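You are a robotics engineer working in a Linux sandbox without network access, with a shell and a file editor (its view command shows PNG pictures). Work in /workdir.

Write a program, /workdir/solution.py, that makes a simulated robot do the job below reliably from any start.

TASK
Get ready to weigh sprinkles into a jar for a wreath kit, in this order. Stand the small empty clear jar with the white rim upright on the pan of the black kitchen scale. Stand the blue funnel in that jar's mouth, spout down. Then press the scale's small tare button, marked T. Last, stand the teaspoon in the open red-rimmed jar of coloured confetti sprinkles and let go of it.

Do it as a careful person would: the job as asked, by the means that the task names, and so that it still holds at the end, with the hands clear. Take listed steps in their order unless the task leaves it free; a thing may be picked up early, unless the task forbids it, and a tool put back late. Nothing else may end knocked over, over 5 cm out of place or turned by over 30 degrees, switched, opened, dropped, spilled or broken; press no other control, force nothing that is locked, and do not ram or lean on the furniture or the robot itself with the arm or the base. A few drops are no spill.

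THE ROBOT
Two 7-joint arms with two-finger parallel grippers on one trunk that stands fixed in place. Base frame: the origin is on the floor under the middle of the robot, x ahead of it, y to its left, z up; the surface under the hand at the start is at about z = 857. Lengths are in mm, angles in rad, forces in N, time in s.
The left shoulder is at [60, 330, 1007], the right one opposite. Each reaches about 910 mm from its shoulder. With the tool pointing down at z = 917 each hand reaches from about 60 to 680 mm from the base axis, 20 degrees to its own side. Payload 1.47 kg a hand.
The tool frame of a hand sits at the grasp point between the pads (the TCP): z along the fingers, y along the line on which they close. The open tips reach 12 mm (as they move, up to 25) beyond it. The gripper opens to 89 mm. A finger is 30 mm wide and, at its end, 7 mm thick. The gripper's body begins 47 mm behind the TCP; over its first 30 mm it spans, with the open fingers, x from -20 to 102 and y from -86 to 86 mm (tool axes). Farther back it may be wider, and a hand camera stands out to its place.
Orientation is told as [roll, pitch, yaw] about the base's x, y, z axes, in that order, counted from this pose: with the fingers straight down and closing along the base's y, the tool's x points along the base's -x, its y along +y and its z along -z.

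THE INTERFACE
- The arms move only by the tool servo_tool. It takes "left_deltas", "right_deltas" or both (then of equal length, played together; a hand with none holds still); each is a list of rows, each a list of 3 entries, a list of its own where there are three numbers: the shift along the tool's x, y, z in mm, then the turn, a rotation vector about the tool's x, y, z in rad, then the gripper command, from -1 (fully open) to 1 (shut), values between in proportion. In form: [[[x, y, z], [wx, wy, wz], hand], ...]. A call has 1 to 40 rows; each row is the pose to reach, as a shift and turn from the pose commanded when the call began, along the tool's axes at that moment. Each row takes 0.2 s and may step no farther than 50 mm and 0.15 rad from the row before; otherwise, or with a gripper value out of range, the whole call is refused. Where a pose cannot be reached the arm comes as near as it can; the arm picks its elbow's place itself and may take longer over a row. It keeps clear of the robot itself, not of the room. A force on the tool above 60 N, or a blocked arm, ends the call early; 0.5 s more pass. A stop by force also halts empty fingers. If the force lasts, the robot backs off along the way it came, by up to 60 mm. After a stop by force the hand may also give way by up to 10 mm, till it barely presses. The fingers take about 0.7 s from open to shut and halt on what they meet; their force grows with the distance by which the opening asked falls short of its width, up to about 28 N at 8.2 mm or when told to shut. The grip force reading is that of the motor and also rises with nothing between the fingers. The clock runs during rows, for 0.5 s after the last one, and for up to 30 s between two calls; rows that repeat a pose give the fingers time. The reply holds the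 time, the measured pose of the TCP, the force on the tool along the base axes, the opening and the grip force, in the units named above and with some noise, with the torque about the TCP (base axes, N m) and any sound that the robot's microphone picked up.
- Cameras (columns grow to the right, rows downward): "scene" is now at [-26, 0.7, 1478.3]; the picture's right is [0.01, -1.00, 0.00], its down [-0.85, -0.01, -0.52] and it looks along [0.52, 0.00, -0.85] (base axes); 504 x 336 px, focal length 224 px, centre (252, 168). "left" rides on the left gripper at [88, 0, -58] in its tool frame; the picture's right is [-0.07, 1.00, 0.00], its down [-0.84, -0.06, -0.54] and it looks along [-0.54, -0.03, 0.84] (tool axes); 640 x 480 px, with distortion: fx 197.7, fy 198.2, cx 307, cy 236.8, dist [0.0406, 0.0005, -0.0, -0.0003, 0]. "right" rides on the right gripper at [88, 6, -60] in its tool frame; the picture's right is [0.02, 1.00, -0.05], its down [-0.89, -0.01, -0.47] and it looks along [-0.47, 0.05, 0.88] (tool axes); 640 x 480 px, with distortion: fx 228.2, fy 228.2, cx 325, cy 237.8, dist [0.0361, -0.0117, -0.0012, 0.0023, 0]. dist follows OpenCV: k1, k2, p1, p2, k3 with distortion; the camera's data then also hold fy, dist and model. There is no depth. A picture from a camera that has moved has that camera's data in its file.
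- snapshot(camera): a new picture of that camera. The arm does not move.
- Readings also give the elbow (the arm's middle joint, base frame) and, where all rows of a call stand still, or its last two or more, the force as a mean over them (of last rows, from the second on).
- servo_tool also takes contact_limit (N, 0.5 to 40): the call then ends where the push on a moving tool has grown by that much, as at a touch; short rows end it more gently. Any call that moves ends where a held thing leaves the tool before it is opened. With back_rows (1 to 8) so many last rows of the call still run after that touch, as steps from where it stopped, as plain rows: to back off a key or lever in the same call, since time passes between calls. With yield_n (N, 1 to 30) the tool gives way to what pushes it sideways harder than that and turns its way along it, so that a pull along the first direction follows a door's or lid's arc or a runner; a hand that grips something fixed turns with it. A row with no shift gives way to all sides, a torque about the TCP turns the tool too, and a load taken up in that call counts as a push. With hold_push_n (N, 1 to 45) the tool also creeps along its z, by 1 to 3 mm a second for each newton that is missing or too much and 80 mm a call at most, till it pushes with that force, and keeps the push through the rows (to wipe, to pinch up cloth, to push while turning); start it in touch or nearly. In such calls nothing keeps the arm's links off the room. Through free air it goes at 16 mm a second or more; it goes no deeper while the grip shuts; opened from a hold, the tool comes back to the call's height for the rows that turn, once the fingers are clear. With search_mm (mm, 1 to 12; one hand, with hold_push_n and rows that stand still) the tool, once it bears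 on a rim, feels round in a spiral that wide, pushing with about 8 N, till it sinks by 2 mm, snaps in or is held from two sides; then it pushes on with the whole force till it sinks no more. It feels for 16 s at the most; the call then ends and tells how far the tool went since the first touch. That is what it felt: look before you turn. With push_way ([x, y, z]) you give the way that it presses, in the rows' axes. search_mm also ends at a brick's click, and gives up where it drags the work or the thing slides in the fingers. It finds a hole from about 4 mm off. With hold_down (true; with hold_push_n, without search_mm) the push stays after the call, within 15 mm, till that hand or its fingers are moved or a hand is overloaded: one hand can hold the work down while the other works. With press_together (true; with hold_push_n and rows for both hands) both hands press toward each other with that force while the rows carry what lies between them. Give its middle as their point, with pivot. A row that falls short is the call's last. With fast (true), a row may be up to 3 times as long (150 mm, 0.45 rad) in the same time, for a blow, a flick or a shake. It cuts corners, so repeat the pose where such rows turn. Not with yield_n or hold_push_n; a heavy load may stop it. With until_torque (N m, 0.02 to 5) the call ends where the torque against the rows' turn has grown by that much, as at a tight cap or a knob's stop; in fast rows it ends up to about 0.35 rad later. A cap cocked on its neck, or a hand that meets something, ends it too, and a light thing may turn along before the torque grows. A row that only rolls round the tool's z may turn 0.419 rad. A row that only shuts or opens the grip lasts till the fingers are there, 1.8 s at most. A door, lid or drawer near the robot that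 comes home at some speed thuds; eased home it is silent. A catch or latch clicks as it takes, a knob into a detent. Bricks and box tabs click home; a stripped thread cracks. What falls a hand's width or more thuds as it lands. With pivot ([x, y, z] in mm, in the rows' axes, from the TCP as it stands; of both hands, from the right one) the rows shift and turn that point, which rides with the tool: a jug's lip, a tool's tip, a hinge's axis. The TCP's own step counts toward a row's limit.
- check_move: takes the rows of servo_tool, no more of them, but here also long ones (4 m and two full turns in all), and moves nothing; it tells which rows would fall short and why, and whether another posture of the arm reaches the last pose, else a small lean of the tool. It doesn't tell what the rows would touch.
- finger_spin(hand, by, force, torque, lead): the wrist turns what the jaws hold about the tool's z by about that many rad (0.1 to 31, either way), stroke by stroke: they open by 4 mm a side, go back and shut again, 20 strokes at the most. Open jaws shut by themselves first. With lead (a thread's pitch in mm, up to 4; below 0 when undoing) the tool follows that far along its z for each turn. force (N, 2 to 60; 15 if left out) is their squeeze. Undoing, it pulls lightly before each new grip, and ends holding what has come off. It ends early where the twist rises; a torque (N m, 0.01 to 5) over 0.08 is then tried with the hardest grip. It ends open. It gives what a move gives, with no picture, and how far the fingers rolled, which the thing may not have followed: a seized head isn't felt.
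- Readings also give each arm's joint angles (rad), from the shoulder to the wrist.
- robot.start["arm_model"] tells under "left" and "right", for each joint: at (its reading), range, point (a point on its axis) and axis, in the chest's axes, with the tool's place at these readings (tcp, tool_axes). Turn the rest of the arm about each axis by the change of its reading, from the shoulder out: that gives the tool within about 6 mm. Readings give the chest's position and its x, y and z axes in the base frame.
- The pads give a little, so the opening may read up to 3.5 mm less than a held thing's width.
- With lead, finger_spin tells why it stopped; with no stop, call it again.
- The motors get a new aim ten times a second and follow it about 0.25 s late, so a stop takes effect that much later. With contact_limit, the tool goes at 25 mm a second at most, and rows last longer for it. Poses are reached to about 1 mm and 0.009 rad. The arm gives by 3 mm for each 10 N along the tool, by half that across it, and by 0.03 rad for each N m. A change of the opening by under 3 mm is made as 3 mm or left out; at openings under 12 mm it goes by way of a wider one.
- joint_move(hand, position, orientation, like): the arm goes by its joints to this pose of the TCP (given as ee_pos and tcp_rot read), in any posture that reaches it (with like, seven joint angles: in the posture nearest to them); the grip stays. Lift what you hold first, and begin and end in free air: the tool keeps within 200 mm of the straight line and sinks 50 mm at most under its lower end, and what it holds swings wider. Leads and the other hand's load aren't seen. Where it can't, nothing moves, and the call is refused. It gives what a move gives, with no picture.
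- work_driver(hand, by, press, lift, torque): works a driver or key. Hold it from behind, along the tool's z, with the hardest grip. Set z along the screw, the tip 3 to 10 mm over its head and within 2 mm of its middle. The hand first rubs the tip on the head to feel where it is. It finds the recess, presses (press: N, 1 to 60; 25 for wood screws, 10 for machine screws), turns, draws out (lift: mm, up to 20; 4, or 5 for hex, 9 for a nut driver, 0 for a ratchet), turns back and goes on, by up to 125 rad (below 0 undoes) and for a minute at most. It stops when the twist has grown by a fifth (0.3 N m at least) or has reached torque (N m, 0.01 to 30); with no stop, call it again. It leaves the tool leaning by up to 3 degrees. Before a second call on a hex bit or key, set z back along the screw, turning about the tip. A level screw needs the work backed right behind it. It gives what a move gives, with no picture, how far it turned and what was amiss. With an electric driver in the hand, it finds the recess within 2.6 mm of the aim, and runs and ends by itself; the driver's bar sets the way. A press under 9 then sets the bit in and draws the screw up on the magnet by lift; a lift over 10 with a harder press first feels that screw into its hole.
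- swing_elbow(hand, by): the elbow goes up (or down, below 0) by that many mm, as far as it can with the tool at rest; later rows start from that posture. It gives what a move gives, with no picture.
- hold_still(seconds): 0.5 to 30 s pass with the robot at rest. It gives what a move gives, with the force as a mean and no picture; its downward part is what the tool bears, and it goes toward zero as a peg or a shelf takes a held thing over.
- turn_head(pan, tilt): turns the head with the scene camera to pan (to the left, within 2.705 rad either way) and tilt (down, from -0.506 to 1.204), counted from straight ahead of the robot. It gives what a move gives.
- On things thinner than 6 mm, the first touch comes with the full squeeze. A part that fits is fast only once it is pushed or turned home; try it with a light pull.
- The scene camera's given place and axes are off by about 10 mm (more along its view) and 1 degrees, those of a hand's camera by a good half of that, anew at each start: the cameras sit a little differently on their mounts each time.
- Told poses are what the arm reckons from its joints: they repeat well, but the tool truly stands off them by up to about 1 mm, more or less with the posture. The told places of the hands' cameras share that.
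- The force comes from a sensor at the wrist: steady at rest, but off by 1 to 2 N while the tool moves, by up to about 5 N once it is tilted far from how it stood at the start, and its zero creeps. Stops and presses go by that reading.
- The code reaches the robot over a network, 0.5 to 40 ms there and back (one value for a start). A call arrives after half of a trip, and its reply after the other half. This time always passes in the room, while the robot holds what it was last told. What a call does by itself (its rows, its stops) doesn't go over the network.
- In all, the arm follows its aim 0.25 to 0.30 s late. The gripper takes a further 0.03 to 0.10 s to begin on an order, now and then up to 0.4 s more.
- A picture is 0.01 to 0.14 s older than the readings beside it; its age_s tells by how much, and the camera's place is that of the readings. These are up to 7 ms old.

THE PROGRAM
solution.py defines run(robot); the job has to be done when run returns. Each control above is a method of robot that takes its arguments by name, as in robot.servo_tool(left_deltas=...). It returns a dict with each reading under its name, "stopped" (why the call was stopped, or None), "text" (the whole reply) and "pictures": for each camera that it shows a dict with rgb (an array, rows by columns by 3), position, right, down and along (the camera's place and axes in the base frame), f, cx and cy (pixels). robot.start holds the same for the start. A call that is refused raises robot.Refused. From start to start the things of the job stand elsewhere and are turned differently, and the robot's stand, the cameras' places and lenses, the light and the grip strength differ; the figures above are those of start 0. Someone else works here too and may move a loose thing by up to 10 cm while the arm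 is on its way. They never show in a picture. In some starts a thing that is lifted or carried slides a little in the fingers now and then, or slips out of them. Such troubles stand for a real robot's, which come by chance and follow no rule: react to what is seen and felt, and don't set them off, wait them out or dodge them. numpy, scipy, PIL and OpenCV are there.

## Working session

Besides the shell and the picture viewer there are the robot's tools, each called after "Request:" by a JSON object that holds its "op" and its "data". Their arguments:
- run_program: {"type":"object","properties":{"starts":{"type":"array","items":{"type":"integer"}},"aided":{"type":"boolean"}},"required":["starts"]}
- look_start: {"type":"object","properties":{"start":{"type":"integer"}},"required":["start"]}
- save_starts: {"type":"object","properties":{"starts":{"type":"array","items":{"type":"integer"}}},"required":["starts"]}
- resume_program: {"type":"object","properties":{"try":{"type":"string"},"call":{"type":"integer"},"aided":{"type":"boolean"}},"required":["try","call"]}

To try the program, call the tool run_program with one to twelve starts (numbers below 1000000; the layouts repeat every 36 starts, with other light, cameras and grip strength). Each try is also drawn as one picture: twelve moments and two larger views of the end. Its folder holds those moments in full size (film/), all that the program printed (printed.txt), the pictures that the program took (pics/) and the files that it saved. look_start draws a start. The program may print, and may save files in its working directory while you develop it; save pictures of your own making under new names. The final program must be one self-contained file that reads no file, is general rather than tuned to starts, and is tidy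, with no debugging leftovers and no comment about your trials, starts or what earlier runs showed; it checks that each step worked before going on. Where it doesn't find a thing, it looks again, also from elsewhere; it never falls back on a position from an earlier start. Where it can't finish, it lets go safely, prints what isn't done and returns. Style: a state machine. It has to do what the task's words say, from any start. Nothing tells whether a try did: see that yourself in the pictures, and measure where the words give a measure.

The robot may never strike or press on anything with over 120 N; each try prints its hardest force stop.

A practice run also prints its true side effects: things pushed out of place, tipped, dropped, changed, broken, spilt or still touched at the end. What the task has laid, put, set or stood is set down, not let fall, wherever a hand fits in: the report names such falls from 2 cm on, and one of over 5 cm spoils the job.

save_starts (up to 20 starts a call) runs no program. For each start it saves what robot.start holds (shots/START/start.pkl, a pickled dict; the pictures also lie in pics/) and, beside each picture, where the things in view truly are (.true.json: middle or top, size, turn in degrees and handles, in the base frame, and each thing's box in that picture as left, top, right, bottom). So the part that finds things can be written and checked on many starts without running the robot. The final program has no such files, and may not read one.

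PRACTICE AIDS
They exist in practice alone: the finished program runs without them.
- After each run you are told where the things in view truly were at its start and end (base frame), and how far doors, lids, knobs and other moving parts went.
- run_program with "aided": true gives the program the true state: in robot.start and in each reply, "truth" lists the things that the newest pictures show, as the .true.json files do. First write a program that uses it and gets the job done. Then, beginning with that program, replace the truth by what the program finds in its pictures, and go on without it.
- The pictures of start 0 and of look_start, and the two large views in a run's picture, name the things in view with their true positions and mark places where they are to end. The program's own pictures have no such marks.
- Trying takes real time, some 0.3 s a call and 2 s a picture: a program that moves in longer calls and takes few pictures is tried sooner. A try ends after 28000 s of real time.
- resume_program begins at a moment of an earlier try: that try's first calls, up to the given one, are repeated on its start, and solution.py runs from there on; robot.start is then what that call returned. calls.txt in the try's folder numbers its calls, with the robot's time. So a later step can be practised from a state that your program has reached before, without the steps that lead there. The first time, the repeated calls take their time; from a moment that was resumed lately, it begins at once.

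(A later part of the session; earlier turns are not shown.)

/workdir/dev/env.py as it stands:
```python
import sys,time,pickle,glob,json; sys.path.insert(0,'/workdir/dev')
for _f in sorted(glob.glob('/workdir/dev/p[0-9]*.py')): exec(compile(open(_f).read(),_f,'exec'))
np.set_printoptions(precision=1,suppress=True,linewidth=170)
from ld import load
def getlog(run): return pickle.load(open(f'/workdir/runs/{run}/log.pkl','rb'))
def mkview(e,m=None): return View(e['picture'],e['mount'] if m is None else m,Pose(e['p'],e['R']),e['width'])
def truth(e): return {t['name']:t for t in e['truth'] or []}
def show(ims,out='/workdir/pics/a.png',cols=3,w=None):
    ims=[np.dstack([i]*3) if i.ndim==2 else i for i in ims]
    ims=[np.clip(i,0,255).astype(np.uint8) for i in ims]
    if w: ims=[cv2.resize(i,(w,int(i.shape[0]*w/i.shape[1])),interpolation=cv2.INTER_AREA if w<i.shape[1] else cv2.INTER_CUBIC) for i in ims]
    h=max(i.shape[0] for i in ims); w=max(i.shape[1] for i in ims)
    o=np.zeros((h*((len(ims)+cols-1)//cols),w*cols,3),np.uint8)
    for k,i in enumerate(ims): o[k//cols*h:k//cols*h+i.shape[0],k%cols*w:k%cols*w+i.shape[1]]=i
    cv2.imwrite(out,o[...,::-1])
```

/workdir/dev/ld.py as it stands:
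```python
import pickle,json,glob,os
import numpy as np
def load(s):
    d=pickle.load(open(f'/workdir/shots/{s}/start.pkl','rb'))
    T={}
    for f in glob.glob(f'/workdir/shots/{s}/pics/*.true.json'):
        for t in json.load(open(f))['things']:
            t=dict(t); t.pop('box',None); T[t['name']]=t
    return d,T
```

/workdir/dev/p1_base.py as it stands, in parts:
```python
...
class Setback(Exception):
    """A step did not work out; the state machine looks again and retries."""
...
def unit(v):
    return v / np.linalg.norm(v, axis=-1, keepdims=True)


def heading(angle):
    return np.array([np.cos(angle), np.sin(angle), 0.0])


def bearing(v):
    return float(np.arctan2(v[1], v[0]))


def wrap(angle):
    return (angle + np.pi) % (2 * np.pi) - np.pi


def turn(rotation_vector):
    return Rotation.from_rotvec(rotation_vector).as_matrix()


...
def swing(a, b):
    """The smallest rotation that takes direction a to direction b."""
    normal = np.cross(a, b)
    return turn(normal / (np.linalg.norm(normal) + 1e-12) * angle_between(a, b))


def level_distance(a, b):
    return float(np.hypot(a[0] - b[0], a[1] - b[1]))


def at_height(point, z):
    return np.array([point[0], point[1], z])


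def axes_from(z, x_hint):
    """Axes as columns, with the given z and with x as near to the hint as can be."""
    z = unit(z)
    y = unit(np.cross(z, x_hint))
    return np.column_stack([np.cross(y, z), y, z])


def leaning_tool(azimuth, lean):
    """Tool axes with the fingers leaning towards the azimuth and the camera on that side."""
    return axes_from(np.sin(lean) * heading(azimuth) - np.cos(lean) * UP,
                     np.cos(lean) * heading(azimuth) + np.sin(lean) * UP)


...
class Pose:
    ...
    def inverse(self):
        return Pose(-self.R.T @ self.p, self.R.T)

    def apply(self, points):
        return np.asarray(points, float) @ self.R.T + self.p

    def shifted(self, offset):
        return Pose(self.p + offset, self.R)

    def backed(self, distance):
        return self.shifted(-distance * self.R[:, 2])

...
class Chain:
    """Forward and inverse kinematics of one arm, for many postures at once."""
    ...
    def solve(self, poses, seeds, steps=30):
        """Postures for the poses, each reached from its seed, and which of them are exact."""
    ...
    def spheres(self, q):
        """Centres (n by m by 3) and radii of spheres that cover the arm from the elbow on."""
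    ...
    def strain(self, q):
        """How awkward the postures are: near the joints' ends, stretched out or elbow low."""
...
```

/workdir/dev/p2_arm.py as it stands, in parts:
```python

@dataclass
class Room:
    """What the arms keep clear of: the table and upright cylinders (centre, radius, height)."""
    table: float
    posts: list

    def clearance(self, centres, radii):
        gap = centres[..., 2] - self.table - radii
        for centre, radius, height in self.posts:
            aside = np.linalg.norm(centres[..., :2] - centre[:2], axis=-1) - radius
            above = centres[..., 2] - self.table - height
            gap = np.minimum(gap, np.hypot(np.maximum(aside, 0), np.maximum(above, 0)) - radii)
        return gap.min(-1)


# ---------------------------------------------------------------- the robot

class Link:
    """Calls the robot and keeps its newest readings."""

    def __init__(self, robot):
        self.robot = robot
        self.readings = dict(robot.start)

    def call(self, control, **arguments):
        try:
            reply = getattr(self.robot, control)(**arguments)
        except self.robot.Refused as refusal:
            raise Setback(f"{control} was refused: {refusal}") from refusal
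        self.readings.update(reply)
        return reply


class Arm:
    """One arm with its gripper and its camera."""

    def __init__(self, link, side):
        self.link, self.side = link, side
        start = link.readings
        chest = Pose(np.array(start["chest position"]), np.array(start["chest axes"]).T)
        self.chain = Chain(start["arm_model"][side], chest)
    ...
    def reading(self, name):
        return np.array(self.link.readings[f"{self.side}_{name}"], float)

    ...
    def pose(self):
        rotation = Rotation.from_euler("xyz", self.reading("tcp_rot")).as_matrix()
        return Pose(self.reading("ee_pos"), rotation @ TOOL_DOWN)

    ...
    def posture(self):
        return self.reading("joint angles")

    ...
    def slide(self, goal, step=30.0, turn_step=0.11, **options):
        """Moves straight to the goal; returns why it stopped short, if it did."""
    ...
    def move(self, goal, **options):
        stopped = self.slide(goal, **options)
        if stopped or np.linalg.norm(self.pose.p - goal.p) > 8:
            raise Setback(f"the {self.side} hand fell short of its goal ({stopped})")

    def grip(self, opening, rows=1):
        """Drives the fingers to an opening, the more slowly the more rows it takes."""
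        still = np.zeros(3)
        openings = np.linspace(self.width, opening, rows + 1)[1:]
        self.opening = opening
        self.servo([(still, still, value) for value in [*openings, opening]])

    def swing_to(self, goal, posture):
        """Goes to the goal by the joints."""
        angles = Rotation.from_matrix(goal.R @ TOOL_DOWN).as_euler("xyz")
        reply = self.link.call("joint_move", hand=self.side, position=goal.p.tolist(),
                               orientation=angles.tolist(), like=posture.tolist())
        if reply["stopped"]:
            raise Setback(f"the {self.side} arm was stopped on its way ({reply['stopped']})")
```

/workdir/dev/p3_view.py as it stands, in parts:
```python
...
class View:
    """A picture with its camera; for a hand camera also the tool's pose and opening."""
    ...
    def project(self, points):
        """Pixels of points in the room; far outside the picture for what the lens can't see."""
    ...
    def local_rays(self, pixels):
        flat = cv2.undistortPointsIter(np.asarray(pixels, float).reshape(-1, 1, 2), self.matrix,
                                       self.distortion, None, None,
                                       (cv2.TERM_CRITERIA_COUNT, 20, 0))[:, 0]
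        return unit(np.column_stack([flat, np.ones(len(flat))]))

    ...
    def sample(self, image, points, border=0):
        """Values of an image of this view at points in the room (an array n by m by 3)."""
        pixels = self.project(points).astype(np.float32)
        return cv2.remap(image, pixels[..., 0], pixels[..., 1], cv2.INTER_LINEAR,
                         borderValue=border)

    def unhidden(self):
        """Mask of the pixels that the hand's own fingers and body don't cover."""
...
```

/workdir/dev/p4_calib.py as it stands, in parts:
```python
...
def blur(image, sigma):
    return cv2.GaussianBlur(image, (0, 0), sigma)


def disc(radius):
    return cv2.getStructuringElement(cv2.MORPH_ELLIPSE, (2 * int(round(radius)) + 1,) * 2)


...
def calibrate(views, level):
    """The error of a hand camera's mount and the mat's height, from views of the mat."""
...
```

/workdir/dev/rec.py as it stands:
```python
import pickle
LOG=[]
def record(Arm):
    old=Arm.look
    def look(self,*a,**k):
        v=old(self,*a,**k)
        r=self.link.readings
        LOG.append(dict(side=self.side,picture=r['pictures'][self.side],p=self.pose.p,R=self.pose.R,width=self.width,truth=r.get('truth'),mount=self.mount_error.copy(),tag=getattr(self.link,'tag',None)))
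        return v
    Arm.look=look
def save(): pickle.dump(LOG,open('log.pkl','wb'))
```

```bash
cd /workdir; cat > dev/t3.py <<'E'
exec(open('/workdir/dev/env.py').read())
cal=pickle.load(open('/workdir/dev/cal003.pkl','rb'))
ims=[]
for s in (0,3,5):
    log=getlog(f'003_start{s}'); d,T=load(s)
    V=[mkview(e,cal[s,e['side']][0]) for e in log]
    # scale in its own frame
    t=T['kitchen scale']; c=at_height(t['centre'],t['foot_top_z'][1]); Rz=turn(UP*t['yaw']*DEG)
    g=np.arange(-125,125,0.5)+0; X,Y=np.meshgrid(g,-g); P=c+np.dstack([X,Y,0*X])@Rz.T
    im=V[14].sample(V[14].rgb,P).copy(); b=(np.array(T['kitchen scale tare button']['handles'][0])-c)@Rz; print(b,(np.array(T['kitchen scale pan']['top'])-c)@Rz)
    cv2.rectangle(im,(80,30),(420,470),(255,0,0)); cv2.circle(im,(int(250+2*b[0]),int(250-2*b[1])),1,(255,0,0))
    ims.append(im)
    # spoon side view
    t=T['teaspoon']; c=at_height(t['centre'],t['foot_top_z'][0]); Rz=turn(UP*t['yaw']*DEG)
    X,Y=np.meshgrid(np.arange(500)/3-83.3,-(np.arange(166)/3-27.7))
    a=V[7].sample(V[7].rgb,c+np.dstack([X,Y,0*X+8])@Rz.T)
    b=V[6].sample(V[6].rgb,c+np.dstack([X,0*Y,Y])@Rz.T).copy(); b[83,::4]=255; b[83-30,::8]=255
    t=T['empty kit jar']; c=at_height(t['centre'],t['foot_top_z'][1])
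    j=V[5].sample(V[5].rgb,c+np.dstack([X,Y,0*X])).copy(); j[83,250]=(255,0,0)
    for r in (20,26):
        for k in range(12): j[int(round(83+3*r*np.sin(k*np.pi/6))),int(round(250+3*r*np.cos(k*np.pi/6)))]=(255,0,0)
    ims.append(np.vstack([a*1.7,b*1.7,j]))
    im=V[13].rgb.copy(); im[V[13].unhidden()==0]+=np.uint8(50); ims.append(im[:,70:570])
show(ims)
E
python3 dev/t3.py
```

```text
[ 53.9 -86.2   3. ] [-0.1 18.   0. ]
[ 55.1 -85.9   2. ] [ 0.3 18.9  0. ]
[ 55.2 -86.4   2. ] [-0.4 17.5  0. ]
```

View /workdir/pics/a.png

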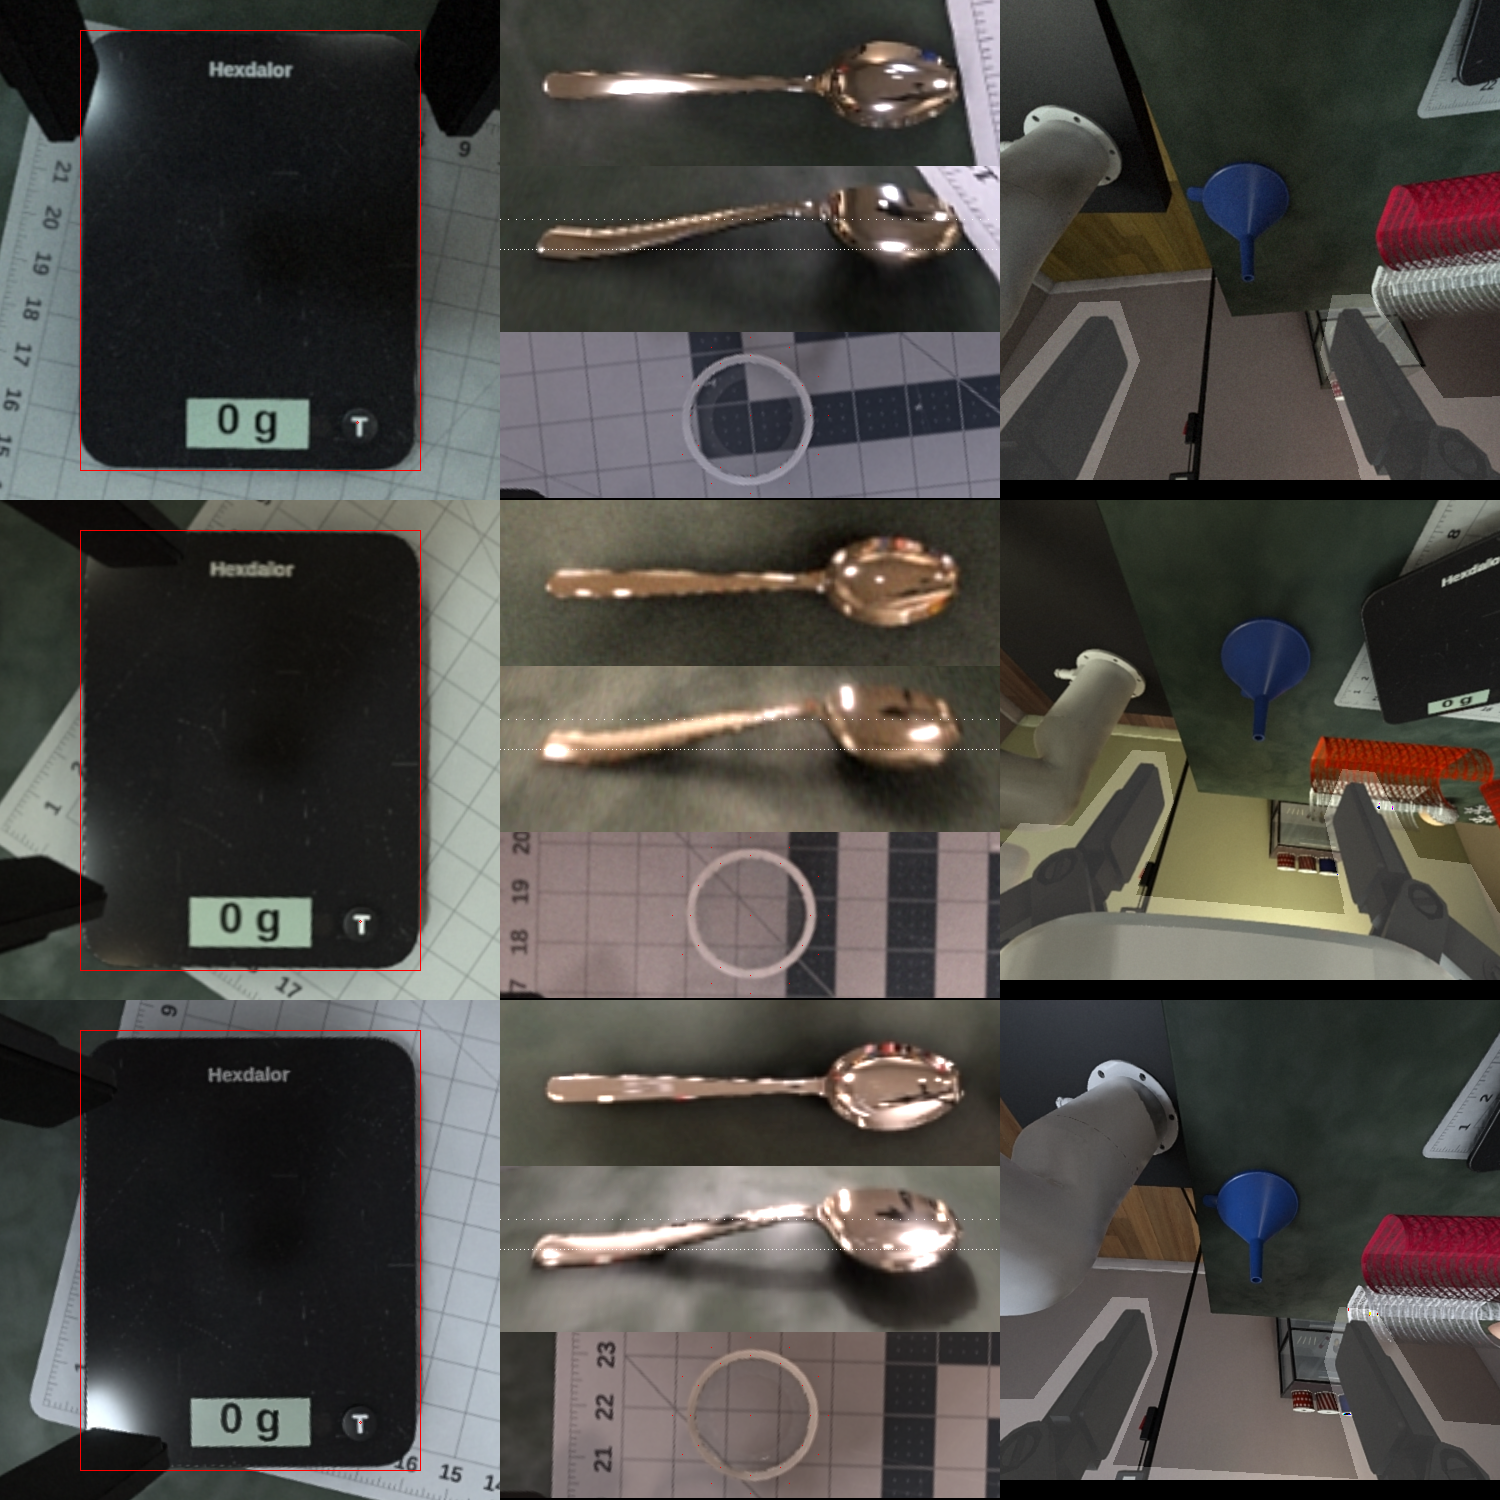

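```bash
cd /workdir; ls dev
cat > dev/t4.py <<'E'
exec(open('/workdir/dev/env.py').read())
cal=pickle.load(open('/workdir/dev/cal003.pkl','rb'))
ims=[]
for s in (0,1,3):
    log=getlog(f'003_start{s}'); d,T=load(s)
    V=[mkview(e,cal[s,e['side']][0]) for e in log]
    t=T['funnel']; Rz=turn(UP*t['yaw']*DEG); c=at_height(t['centre'],t['foot_top_z'][0])-10*Rz[:,0]
    v=V[13]; h=unit(np.cross(UP,c-v.camera.p))
    X,Y=np.meshgrid(np.arange(500)/3-83.3,145-np.arange(500)/3)
    im=(v.sample(v.rgb,c+X[...,None]*h+Y[...,None]*UP)*1.6).clip(0,255).astype(np.uint8)
    for z in range(0,131,10):
        for x in range(-60,61,10): im[int((145-z)*3),int(250+3*x)]=(255,255,0) if z%50 else (255,0,0)
    ims.append(im)
    v=V[12]; X,Y=np.meshgrid(np.arange(500)/3-83.3,83.3-np.arange(500)/3)
    im=(v.sample(v.rgb,c+np.dstack([X,Y,0*X+1])@Rz.T)*1.6).clip(0,255).astype(np.uint8); cv2.circle(im,(250,250),int(57.5*3),(255,255,0)); ims.append(im)
show(ims[0::2]+ims[1::2])
E
python3 dev/t4.py
```

```text
__pycache__
cal003.pkl
crops.py
env.py
ld.py
mont.py
p1_base.py
p2_arm.py
p3_view.py
p4_calib.py
rec.py
t1.py
t2.py
t3.py
```

View /workdir/pics/a.png

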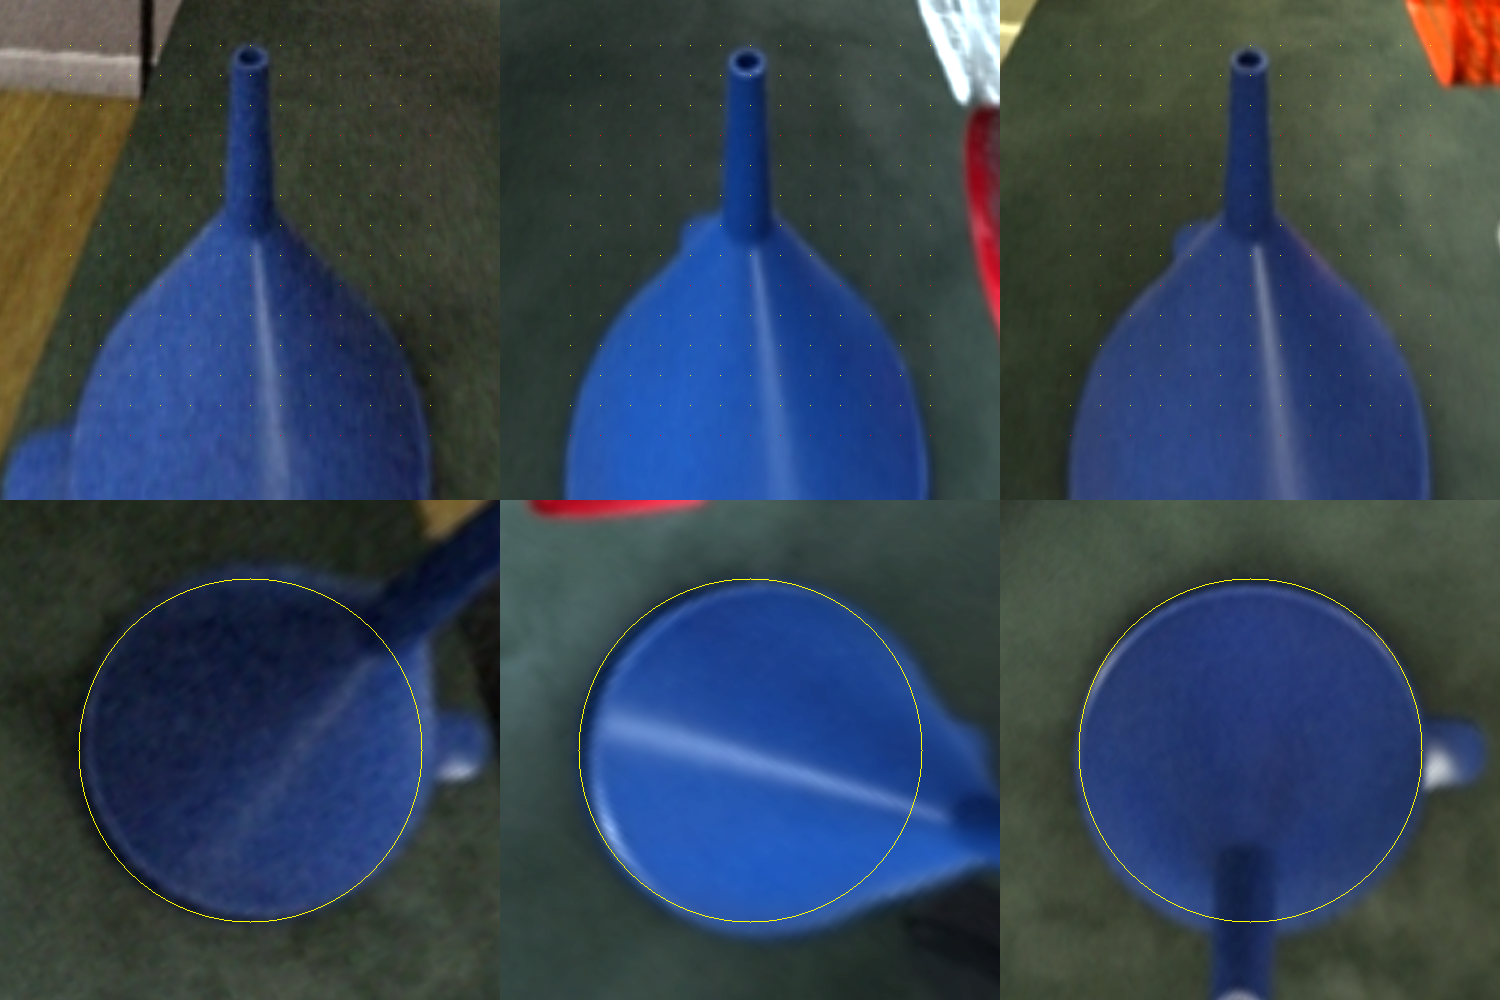

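```bash
cd /workdir; cat > dev/t5.py <<'E'
exec(open('/workdir/dev/env.py').read())
cal=pickle.load(open('/workdir/dev/cal003.pkl','rb'))
def circle(r,z,n=48):
    a=np.linspace(0,2*np.pi,n,endpoint=False); return np.column_stack([r*np.cos(a),r*np.sin(a),np.full(n,z)])
def gaps(view,rays,pieces):
    out=[]
    for P in pieces:
        loc=(P-view.camera.p)@view.camera.R
        idx=cv2.convexHull((loc[:,:2]/loc[:,2:]).astype(np.float32),returnPoints=False)[:,0]
        h=loc[idx]; n=unit(np.cross(np.roll(h,-1,0),h))
        out.append((rays@n.T).max(1)*np.linalg.norm(loc.mean(0)))
    return np.min(out,0)
data=[]
for s in range(6):
    log=getlog(f'003_start{s}'); d,T=load(s)
    t=T['funnel']; Rz=turn(UP*t['yaw']*DEG); c=at_height(t['centre'],t['foot_top_z'][0])-10*Rz[:,0]
    vs=[]
    for v in [mkview(log[i],cal[s,'right'][0]) for i in (12,13,14,8,11)]+[View(d['pictures']['right'],cal[s,'right'][0])]:
        f=blur(v.rgb.astype(np.float32),0.7); m=np.log((f[...,2]+4)/(f[...,:2].mean(-1)+4))>0.5
        lab,n=ndimage.label(m); px=v.project(c+[0,0,30]).astype(int)
        if not(0<px[0]<640 and 0<px[1]<480) or not lab[px[1],px[0]]: continue
        m=ndimage.binary_fill_holes(lab==lab[px[1],px[0]]).astype(np.uint8)
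        C=max(cv2.findContours(m,cv2.RETR_EXTERNAL,cv2.CHAIN_APPROX_NONE)[0],key=len)[:,0]
        ok=cv2.erode(v.unhidden(),disc(2),borderValue=0)[C[:,1],C[:,0]]>0
        if ok.sum()>30: vs.append((v,v.local_rays(C[ok])))
    def res(x):
        P=Pose(c+[x[0],x[1],0],Rz)
        pcs=[np.vstack([circle(x[2],0),circle(x[3],x[4]),circle(x[5],x[6])]),np.vstack([circle(x[5],x[6]),circle(x[7],x[8])]),np.array(list(itertools.product((55,77),(-10,10),(0,2))))]
        return np.concatenate([gaps(v,r,[P.apply(p) for p in pcs]) for v,r in vs])
    o=optimize.least_squares(res,[0,0,57,57,6,8,72,6,125],loss='cauchy',f_scale=1,diff_step=None,x_scale=1.0)
    print(s,len(vs),o.x,np.median(abs(o.fun)).round(2))
E
python3 dev/t5.py; python3 - <<'E'
exec(open('/workdir/dev/env.py').read())
a=cv2.imread('/workdir/runs/002_start0/pics/019_right.png')[50:290,0:160,::-1]*2.0
ims=[a]
for s in (2,3,4):
    log=getlog(f'003_start{s}'); d,T=load(s)
    v=mkview(log[13]); p=v.project(T['funnel']['centre']).astype(int); ims.append(v.rgb[p[1]-90:p[1]+60,p[0]-50:p[0]+50]*1.8)
show(ims,cols=4,w=360)
E
```

```text
0 4 [ -0.5  -0.5  55.1  56.4   4.9   7.8  69.3   4.4 124.6] 0.68
1 3 [ -1.4   0.7  57.   58.3   5.8   8.6  70.8   5.4 124.2] 0.34
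2 3 [ -0.3  -0.2  56.3  56.7   4.6   8.1  69.5   4.1 124. ] 0.52
3 4 [ -0.2   0.2  50.2  56.5   4.8   7.4  68.8  -4.6 120.9] 0.62
4 4 [ -0.2   0.3  55.6  56.8   5.6   7.7  69.2   4.6 124.5] 0.63
5 3 [  0.1  -0.9  56.7  57.8   4.2   8.   68.8   5.2 123.4] 0.47
```

View /workdir/pics/a.png

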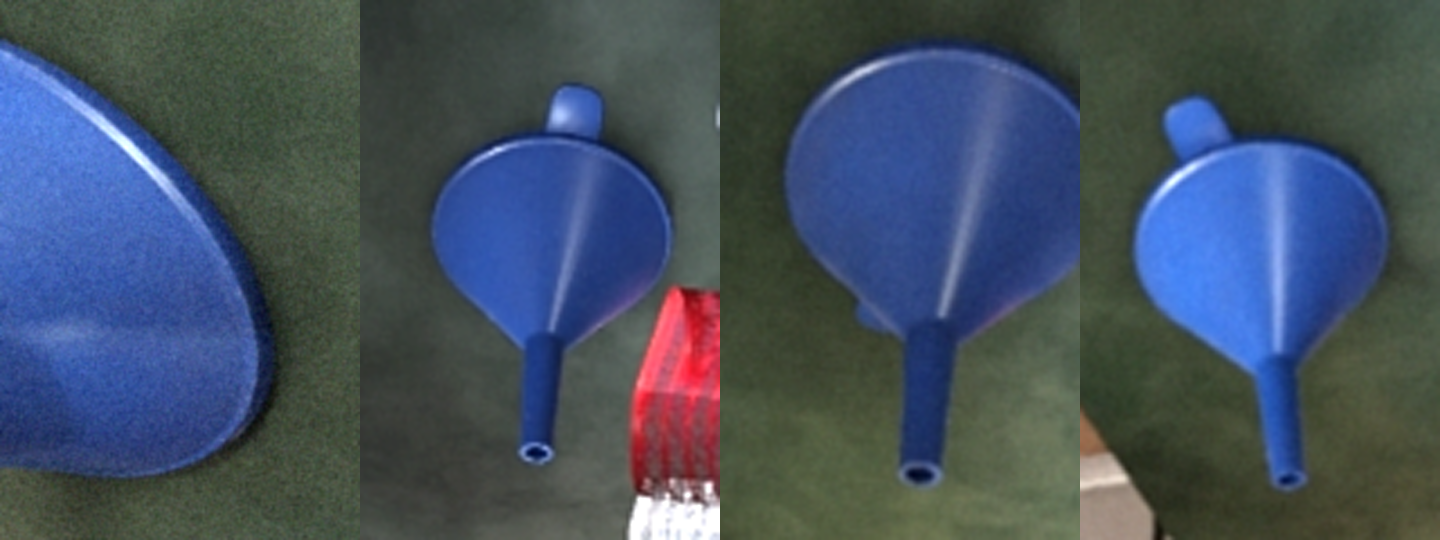

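```bash
cd /workdir
python3 - <<'E'
s=open('/workdir/dev/p2_arm.py').read()
a=s.index('@dataclass\nclass Room'); b=s.index('# ---------------------------------------------------------------- the robot')
s=s[:a]+'''@dataclass
class Room:
    """What an arm keeps clear of: the table, upright cylinders and the other arm."""
    table: float
    posts: list
    other_centres: np.ndarray
    other_radii: np.ndarray

    def clearance(self, centres, radii):
        gap = centres[..., 2] - self.table - radii
        for centre, radius, height in self.posts:
            aside = np.linalg.norm(centres[..., :2] - centre[:2], axis=-1) - radius
            above = centres[..., 2] - self.table - height
            gap = np.minimum(gap, np.hypot(np.maximum(aside, 0), np.maximum(above, 0)) - radii)
        for centre, radius in zip(self.other_centres, self.other_radii):
            gap = np.minimum(gap, np.linalg.norm(centres - centre, axis=-1) - radius - radii)
        return gap.min(-1)


def between(a, b, share):
    twist = Rotation.from_matrix(a.R.T @ b.R).as_rotvec()
    return Pose(a.p + share * (b.p - a.p), a.R @ turn(share * twist))


def rate_routes(chain, routes, room, near, from_near=False):
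    """Cost and first posture of each route, a list of poses joined by straight moves."""
    seeds = [[near] if from_near else [near, *chain.seeds(route[0])] for route in routes]
    each = len(seeds[0])
    first, exact = chain.solve([route[0] for route in routes for _ in range(each)],
                               np.concatenate(seeds))
    detour = 0.02 * ((first - near) ** 2).sum(1)
    rank = (chain.strain(first) + detour + 1e3 * ~exact).reshape(-1, each)
    kept = min(each, 5)
    chosen = (np.argsort(rank)[:, :2 * kept:2] + each * np.arange(len(routes))[:, None]).ravel()
    first, cost = first[chosen], np.where(exact[chosen], 0, np.inf)
    q = first
    stops = [(0, 0, 0)] + [(k, k + 1, share) for k in range(len(routes[0]) - 1)
                           for share in (0.25, 0.5, 0.75, 1)]
    for a, b, share in stops:
        poses = [between(route[a], route[b], share) for route in routes]
        q, exact = chain.solve([pose for pose in poses for _ in range(kept)], q, 7)
        gap = room.clearance(*chain.spheres(q))
        crowding = (np.maximum(0, 25 - gap) / 12) ** 2
        cost = np.maximum(cost, np.where(exact & (gap > 0), chain.strain(q) + crowding, np.inf))
    cost = (cost + detour[chosen]).reshape(-1, kept)
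    best = cost.argmin(1)
    return cost.min(1), first.reshape(-1, kept, 7)[np.arange(len(routes)), best]


'''+s[b:]
open('/workdir/dev/p2_arm.py','w').write(s)
E
cat > dev/x1.py <<'E'
import rec; rec.record(Arm)
LOGF=open('log.txt','w')
def log(*a): print(*a,file=LOGF,flush=True)
np.set_printoptions(precision=1,suppress=True,linewidth=200)
CONE=36*DEG
def rim_grip(angle,side):
    r=heading(angle); z=np.cos(CONE)*UP-np.sin(CONE)*r
    return Pose(56.0*r+4*UP+2*z,axes_from(z,side*np.cross(UP,r)))
class X:
    def __init__(s,robot):
        s.link=Link(robot); s.L=Arm(s.link,'left'); s.R=Arm(s.link,'right'); s.T={t['name']:t for t in robot.start['truth']}
        s.table=s.T['funnel']['foot_top_z'][0]; s.posts={}
        s.posts['funnel']=(np.array(s.T['funnel']['centre']),70,125); s.posts['pot']=(np.array(s.T['confetti sprinkles jar']['centre']),27,60)
    def look(s,A,tag,*names):
        s.link.tag=tag; A.look(); now={t['name']:t for t in s.link.readings['truth']}; s.T.update(now)
        log(tag,s.link.readings['clock'],A.side,A.pose.p,'w',A.width,'F',A.reading('force'),[(n,now[n]['centre'],now[n].get('tilt'),A.pose.inverse().apply(now[n]['centre'])) for n in names if n in now])
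    def room(s,A,skip=(),other=True):
        O=s.R if A is s.L else s.L; c,r=O.chain.spheres(O.posture[None])
        return Room(s.table,[v for k,v in s.posts.items() if k not in skip],c[0] if other else [],r)
    def best(s,A,routes,pen=0,skip=(),from_near=False,other=True):
        c,q=rate_routes(A.chain,routes,s.room(A,skip,other),A.posture,from_near); c=c+np.array(pen); i=int(np.argmin(c))
        log('  plan',A.side,i,'of',len(routes),'feasible',np.isfinite(c).sum(),'cost',round(c[i],2),q[i])
        if not np.isfinite(c[i]): raise Setback('no plan')
        return routes[i],q[i],i
    def travel(s,A,P,q=None):
        if q is None: _,q,_=s.best(A,[[P]])
        safe=s.table+200
        if A.pose.p[2]<safe: A.move(Pose(at_height(A.pose.p,safe),A.pose.R))
        O=Pose(at_height(P.p,max(safe,P.p[2])),P.R)
        A.swing_to(O,A.chain.solve([O],[q])[0][0])
        if O.p[2]>P.p[2]: A.move(P)
    def park(s,A): s.travel(A,Pose(np.array([350,500*(1 if A is s.L else -1),s.table+290]),leaning_tool(0,5*DEG)))
    def run(s):
        L,R=s.L,s.R; J='empty kit jar'
        s.park(R)
        def scale():
            t=s.T['kitchen scale pan']; Rz=turn(UP*t['yaw']*DEG); return Pose(np.array(t['top'])-18*Rz[:,1],Rz)
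        for k in range(3):
            j=np.array(s.T[J]['centre'])+4*UP; spot=scale().apply([-4,26,34])
            routes=[];pen=[]
            for lean in(25,32,40):
                for da in(-30,0,30):
                    G=Pose(j,leaning_tool(bearing(j-L.chain.shoulder)+da*DEG,lean*DEG)); H=Pose(spot,leaning_tool(bearing(spot-L.chain.shoulder),lean*DEG))
                    routes.append([G.backed(85),G,H.shifted(22*UP),H]); pen.append(abs(da)/100+abs(lean-32)/30)
            r,q,_=s.best(L,routes,pen); s.travel(L,r[0],q); s.look(L,'jar_pre',J)
            if level_distance(j,s.T[J]['centre'])<4: break
        log(L.slide(r[1],contact_limit=6)); s.look(L,'jar_at',J); L.grip(0,5); s.look(L,'jar_grip',J)
        L.move(r[1].shifted(40*UP)); s.look(L,'jar_lift',J); L.move(r[2],step=20); s.look(L,'jar_over',J)
        log(L.slide(r[3].shifted(-6*UP),step=2,contact_limit=3)); s.look(L,'jar_down',J); L.grip(80,5); L.move(L.pose.backed(90)); s.look(L,'jar_placed',J)
        s.posts['jar']=(spot,27,80)
        s.park(L)
        F='funnel'
        for k in range(3):
            t=s.T[F]; Rz=turn(UP*t['yaw']*DEG); fun=Pose(at_height(t['centre'],s.table)-10*Rz[:,0],Rz)
            routes=[];pen=[]
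            for az in range(-180,180,20):
                G=Pose(fun.apply([0,0,106]),leaning_tool(az*DEG,42*DEG)); routes.append([G.backed(75),G,G.shifted(60*UP)]); pen.append(0.1*wrap((az+90)*DEG)**2)
            r,q,_=s.best(R,routes,pen,skip=['funnel']); s.travel(R,r[0],q); s.look(R,'fun_pre',F)
            if level_distance(t['centre'],s.T[F]['centre'])<4: break
        R.opening=50; log(R.slide(r[1],contact_limit=6)); s.look(R,'fun_at',F); R.grip(0,4); held=R.pose.inverse()@fun; R.move(r[2]); s.look(R,'fun_lift',F)
        del s.posts['funnel']
        tips=[];routes=[]
        for x in(330,390):
            for y in(-260,-190,-120):
                for az in(-110,-90,-70):
                    Rm=leaning_tool(az*DEG,-56*DEG); P=Pose(np.array([x,y,s.table+120])-Rm@held.apply([0,0,50]),Rm); routes.append([R.pose,P,P.backed(70)])
        c1,_=rate_routes(R.chain,routes,s.room(R),R.posture,True)
        lr=[]
        for rt in routes:
            fp=rt[1]@held; top=bearing(fp.R.T@UP)
            if abs(top)<40*DEG: top=np.sign(top)*40*DEG
            G=min((fp@rim_grip(top,sd) for sd in(-1,1)),key=lambda g:-g.R[0,0]); lr.append([G.backed(70),G])
        c2,q2=rate_routes(L.chain,lr,s.room(L,other=False),L.posture); i=int(np.argmin(c1+c2)); log('handover',c1,c2,i,top/DEG)
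        R.move(routes[i][1],step=20,turn_step=0.09); s.look(R,'fun_offer',F)
        L.opening=45; L.grip(45); s.travel(L,lr[i][0],q2[i]); s.look(L,'rim_pre',F)
        log(L.slide(lr[i][1],contact_limit=5)); s.look(L,'rim_at',F); L.grip(0,6); s.look(L,'rim_grip',F); log('RF',R.reading('force'),R.width)
        heldL=L.pose.inverse()@R.pose@held
        R.grip(50,4); R.move(R.pose.backed(70)); s.look(R,'rim_seen',F); s.look(L,'rim_held',F); s.park(R)
        jar=np.array(s.T[J]['centre'])-30*UP
        routes=[];pen=[]
        up=swing((L.pose@heldL).R[:,2],-UP)@L.pose.R; A=L.pose.shifted(50*UP); mid=(A@heldL).apply([0,0,50])
        for da in range(-60,61,20):
            Rm=turn(UP*(bearing(jar-L.chain.shoulder)+da*DEG-bearing(up[:,2])))@up; tip=Rm@heldL.apply([0,0,125])
            routes.append([L.pose,A,Pose(mid-Rm@heldL.apply([0,0,50]),Rm),Pose(jar+80*UP-tip,Rm),Pose(jar+3*UP-tip,Rm)]); pen.append(abs(da)/100)
        r,q,_=s.best(L,routes,pen,from_near=True)
        for P in r[1:4]: L.move(P,step=20,turn_step=0.09)
        s.look(L,'fun_over',F,J)
        log(L.slide(r[4].shifted(-6*UP),step=2.5,contact_limit=3)); s.look(L,'fun_down',F,J); log('tip',(L.pose@heldL).apply([0,0,125])-jar)
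        L.grip(30,8); s.look(L,'fun_open',F,J); L.move(L.pose.backed(70),step=8); s.look(L,'fun_placed',F,J); s.link.call('hold_still',seconds=3); s.look(L,'fun_placed',F,J)
        s.posts['funnel']=(np.array(s.T[F]['centre']),70,155); s.park(L)
        b=scale().apply([55,-86,2.5]); routes=[];pen=[]
        for az in range(-180,180,20):
            for lean in(0,-8):
                Rm=leaning_tool(az*DEG,lean*DEG); G=Pose(b-25*Rm[:,2],Rm); routes.append([G.shifted(60*UP),G]); pen.append(abs(lean)/8)
        R.grip(0); r,q,_=s.best(R,routes,pen); s.travel(R,r[0],q); s.look(R,'tare_pre',F); R.move(r[1].shifted(8*UP))
        log(R.slide(r[1].shifted(-8*UP),step=1,contact_limit=8),R.pose.p-b); s.look(R,'tare_down','kitchen scale tare button'); R.move(r[0]); s.look(R,'tare_done',F); s.park(R)
        S='teaspoon';P='confetti sprinkles jar'
        for k in range(3):
            t=s.T[S]; sp=Pose(at_height(t['centre'],s.table),turn(UP*t['yaw']*DEG)); routes=[];pen=[]
            for lean in(35,25,15):
                Rm=leaning_tool(t['yaw']*DEG,lean*DEG); G=Pose(sp.apply([-32,0,1])-Rm@[-13,0,25],Rm); routes.append([G.shifted(70*UP),G]); pen.append((35-lean)/10)
            r,q,_=s.best(L,routes,pen); s.travel(L,r[0],q); s.look(L,'spoon_pre',S)
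            if level_distance(t['centre'],s.T[S]['centre'])<4: break
        L.grip(24); L.move(r[1].shifted(10*UP)); log(L.slide(r[1].shifted(-8*UP),step=1,contact_limit=3),L.pose.p-r[1].p,L.pose.p[2]-s.table); s.look(L,'spoon_touch',S)
        L.move(L.pose.shifted(1.5*UP)); L.grip(0,4); s.look(L,'spoon_grip',S); hs=L.pose.inverse()@sp
        L.move(L.pose.shifted(150*UP),step=15); s.look(L,'spoon_lift',S)
        pot=at_height(s.T[P]['centre'],s.table); routes=[]
        for az in range(-180,180,20):
            def at(tilt,z,off=0):
                Rs=turn(UP*az*DEG)@turn([0,(90-tilt)*DEG,0]); return Pose(pot+z*UP+off*heading(az*DEG)-Rs@[70,0,7],Rs)@hs.inverse()
            routes.append([at(8,75,4),at(8,20,4),at(16,3,2)])
        r,q,_=s.best(L,routes,skip=['pot']); s.travel(L,r[0].shifted(50*UP),q); L.move(r[0]); s.look(L,'spoon_over',S,P)
        log(L.slide(r[1],step=3,contact_limit=3)); s.look(L,'spoon_in',S,P); log(L.slide(r[2].shifted(-5*UP),step=1.5,contact_limit=3),(L.pose@hs).apply([70,0,7])-pot); s.look(L,'spoon_down',S,P)
        L.grip(35,6); s.look(L,'spoon_open',S,P); L.move(L.pose.backed(60),step=10); s.link.call('hold_still',seconds=2); s.look(L,'spoon_placed',S,P); s.park(L)
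def run(robot):
    try: X(robot).run()
    except Setback as e: print(e)
    finally: rec.save()
E
cat > solution.py <<'E'
import sys,glob; sys.path.insert(0,'/workdir/dev')
for f in sorted(glob.glob('/workdir/dev/p[0-9]*.py'))+['/workdir/dev/x1.py']: exec(compile(open(f).read(),f,'exec'))
E
```

```text
(no output)
```

Request:
{"op": "run_program", "data": {"starts": [0], "aided": true}}

```text
start 0: the program ran to its end; ended at 119 s after 83 calls; force stops 0; side effects: kit jar tipped; picture: runs/004_start0/film.png
truly, at the start (base frame, mm): empty kit jar middle [646.0, 112.0, 888.0], turned 66.0 degrees; kitchen scale pan top [569.0, -99.0, 876.0], turned 109.0 degrees; funnel middle [314.0, -339.0, 919.0], turned 170.0 degrees; kitchen scale tare button middle [650.0, -14.0, 878.0], slid to -0.0 (shut 0.0, open 2.0); teaspoon middle [394.0, 26.0, 864.0], turned -4.0 degrees; confetti sprinkles jar middle [253.0, 432.0, 886.0], turned 138.0 degrees; kitchen scale middle [586.0, -93.0, 867.0], turned 109.0 degrees; cutting mat middle [755.0, 261.0, 857.0], turned -83.0 degrees
truly, at the end (base frame, mm): empty kit jar middle [610.0, -104.0, 902.0], turned 70.0 degrees; kitchen scale pan top [569.0, -99.0, 876.0], turned 109.0 degrees; funnel middle [726.0, -175.0, 892.0], turned 46.0 degrees; kitchen scale tare button middle [650.0, -14.0, 878.0], slid to -0.0 (shut 0.0, open 2.0); teaspoon middle [394.0, 26.0, 864.0], turned -4.0 degrees; confetti sprinkles jar middle [253.0, 432.0, 886.0], turned 138.0 degrees; left mouse button middle [562.0, 596.0, 883.0], slid to -0.0 (shut 0.0, open 1.0); right mouse button middle [556.0, 623.0, 883.0], slid to -0.0 (shut 0.0, open 1.0); computer mouse middle [587.0, 616.0, 877.0], turned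 -77.0 degrees; wooden dowel middle [622.0, 668.0, 875.0], turned 161.0 degrees; red hat mesh square middle [656.0, -348.0, 884.0], its own corners [[520.0, -326.0, 920.0], [533.0, -405.0, 935.0], [792.0, -367.0, 937.0], [778.0, -281.0, 920.0]], 54% lying open; blue tub lid middle [483.0, 858.0, 915.0], turned -75.0 degrees
truly, parts that move: kitchen scale tare button slides from 0 (shut) to 2 (open) mm: -0 at the start, -0 to -0 on the way, -0 at the end; left mouse button slides from 0 (shut) to 1 (open) mm: -0 at the start, -0 to -0 on the way, -0 at the end; scroll wheel turns from 0 (shut) to 360 (open) degrees: 0 at the start, 0 to 0 on the way, 0 at the end; right mouse button slides from 0 (shut) to 1 (open) mm: -0 at the start, -0 to -0 on the way, -0 at the end; wire clip jaw turns from 0 (shut) to 30 (open) degrees: -0 at the start, -0 to -0 on the way, -0 at the end; wire clip jaw turns from 0 (shut) to 30 (open) degrees: -0 at the start, -0 to -0 on the way, -0 at the end; wire clip jaw turns from 0 (shut) to 30 (open) degrees: -0 at the start, -0 to -0 on the way, -0 at the end
joint_move was refused: it found no way there; nothing moved
```

```bash
cd /workdir/runs/004_start0; cut -c1-260 log.txt | sed 's/empty kit //g; s/array//g'
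```

```text
  plan right 0 of 1 feasible 1 cost 0.1 [-0.5 -0.5 -0.   2.   0.   1.6 -0.5]
  plan left 4 of 9 feasible 9 cost 0.23 [ 0.5  0.1 -0.1  2.2  0.   0.3 -0. ]
jar_pre 8.9 left [604.1 128.  963.7] w 88.9 F [0.1 0.4 0.2] [('jar', [658.0, 207.0, 888.0], 0, ([-20.5, -92.8,  76.4]))]
  plan left 4 of 9 feasible 9 cost 0.01 [ 0.2  0.   0.   2.3 -0.   0.3  0. ]
jar_pre 14.1 left [614.2 215.1 964.8] w 88.9 F [0.2 0.4 0.2] [('jar', [658.0, 207.0, 888.0], 0, ([-2.8, -0.9, 88.7]))]
None
jar_at 19.3 left [658.2 207.3 891.9] w 88.9 F [-0.2  0.4  0.5] [('jar', [658.0, 207.0, 888.0], 0, ([-2.2,  0.3,  3.2]))]
jar_grip 22.7 left [658.2 207.3 892. ] w 50.3 F [-0.3  0.4  0.4] [('jar', [659.0, 209.0, 889.0], 0, ([-1.2, -1.8,  2.8]))]
jar_lift 24.9 left [657.9 207.2 932.1] w 50.3 F [ 0.   0.4 -0.2] [('jar', [659.0, 209.0, 929.0], 0, ([-1., -2.,  3.]))]
jar_over 30.1 left [ 562.  -105.7  932.9] w 50.3 F [-0.1  0.4  0.3] [('jar', [564.0, -104.0, 929.0], 0, ([-1.7, -2.6,  3.5]))]
stopped in row 15 (left hand): the force on the tool changed by as much as was asked; the commanded pose now lies on the row's line, as far along as the tool got
jar_down 34.6 left [ 563.1 -105.3  910.1] w 50.3 F [-0.5  0.4  1. ] [('jar', [565.0, -104.0, 907.0], 0, ([-1.2, -2.2,  2.9]))]
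jar_placed 39.9 left [526.3 -73.7 986.3] w 79.6 F [-0.4  0.2  0.2] [('jar', [565.0, -104.0, 906.0], 0, ([-1.1, -2.5, 94.1]))]
  plan left 0 of 1 feasible 1 cost 0.06 [-0.4 -0.5 -0.1  2.   0.   1.6 -0.5]
  plan right 5 of 18 feasible 16 cost 0.22 [ 0.4 -0.6  0.2  2.5 -0.5  1.6  2.1]
fun_pre 49.8 right [ 314.8 -291.4 1018.1] w 88.9 F [ 0.9  1.  -0.6] [('funnel', [314.0, -339.0, 919.0], 0, ([-31.4,   9. , 105. ]))]
None
fun_at 54.6 right [ 323.2 -340.9  961.6] w 49.9 F [ 1.1  1.1 -0.5] [('funnel', [314.0, -339.0, 919.0], 0, ([-31. ,   8.7,  29.4]))]
fun_lift 59.1 right [ 324.7 -340.9 1022. ] w 17.6 F [ 0.9  0.9 -1.3] [('funnel', [315.0, -340.0, 979.0], 0, ([-30.8,   9.5,  30.1]))]
handover [3.1 0.4 0.7 9.7 0.4 0.4 inf 1.4 0.3 0.6 0.5 0.6 2.9 0.4 0.5 4.9 0.3 0.3] [0.2 0.2 0.2 0.1 0.2 0.2 0.1 0.2 0.2 0.1 0.2 0.2 0.1 0.2 0.2 0.1 0.2 0.2] 16 -70.07616052918443
fun_offer 65.0 right [ 389.2 -174.3  968.1] w 17.6 F [-1.5 -0.9  0.3] [('funnel', [380.0, -132.0, 977.0], 98, ([-31. ,   9.3,  30. ]))]
rim_pre 70.0 left [ 390.   -33.7 1085. ] w 45.6 F [-0.3  0.3  0.9] [('funnel', [380.0, -132.0, 977.0], 98, ([-10.3,  -9.4, 145.7]))]
None
rim_at 74.5 left [ 389.3  -82.9 1036.5] w 45.6 F [-0.4  0.2  0.9] [('funnel', [380.0, -132.0, 977.0], 98, ([-9.3, -8.7, 76.6]))]
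rim_grip 78.5 left [ 389.3  -83.3 1036.8] w 7.4 F [-0.6 -0.3  1.3] [('funnel', [380.0, -132.0, 977.0], 99, ([-9.3, -9.8, 76.5]))]
RF [-1.1 -0.2  0.1] 17.6
rim_seen 83.2 right [ 388.8 -232.6 1007.1] w 50.3 F [-1.4 -0.3  0.6] [('funnel', [380.0, -127.0, 973.0], 103, ([-30.8,   8.5, 106.6]))]
rim_held 84.2 left [ 389.4  -83.1 1036.4] w 7.0 F [-0.4 -0.2  1. ] [('funnel', [380.0, -127.0, 973.0], 103, ([ -9.4, -15.2,  75.6]))]
  plan right 0 of 1 feasible 1 cost 0.12 [-0.3 -0.5 -0.2  2.  -0.1  1.6 -0.5]
  plan left 3 of 7 feasible 6 cost 0.1 [ 0.6 -0.2  0.1  2.2  1.   0.7  0.1]
fun_over 99.5 left [ 523.3  -67.8 1075. ] w 7.0 F [-0.4  0.6  0.3] [('funnel', [575.0, -95.0, 1021.0], 175, ([-13.2, -15. ,  77. ])), ('jar', [565.0, -104.0, 906.0], 0, ([ -1.4,  53.6, 169.5]))]
stopped in row 13 (left hand): the force on the tool changed by as much as was asked; the commanded pose now lies on the row's line, as far along as the tool got
fun_down 103.6 left [ 523.2  -67.9 1051.6] w 7.0 F [0.2 0.6 1.5] [('funnel', [575.0, -95.0, 998.0], 174, ([-12.7, -15.4,  76.8])), ('jar', [565.0, -104.0, 906.0], 0, ([  0.4,  39.5, 150.6]))]
tip [-0.2  0.2 56.6]
fun_open 107.0 left [ 522.8  -67.8 1051.2] w 29.6 F [-0.2  0.8  0.3] [('funnel', [565.0, -103.0, 997.0], 162, ([ -0.3, -13.3,  76. ])), ('jar', [565.0, -104.0, 907.0], 0, ([  0.2,  38.4, 149.7]))]
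fun_placed 110.6 left [ 492.1  -41.4 1107.4] w 29.6 F [-0.1  0.6  0.5] [('funnel', [726.0, -175.0, 892.0], 104, ([-48.6, -91. , 329.1])), ('jar', [610.0, -104.0, 902.0], 100, ([-28.4,  12.8, 243. ]))]
fun_placed 115.1 left [ 492.1  -41.4 1107.4] w 29.6 F [0.  0.6 0.5] [('funnel', [726.0, -175.0, 892.0], 104, ([-48.6, -91. , 329.1])), ('jar', [610.0, -104.0, 902.0], 100, ([-28.4,  12.8, 243. ]))]
  plan left 0 of 1 feasible 1 cost 0.07 [-0.4 -0.5 -0.1  2.   0.   1.6 -0.5]
  plan right 22 of 36 feasible 25 cost 0.89 [ 0.5  0.8  0.   0.9 -0.   1.4 -0.2]
```

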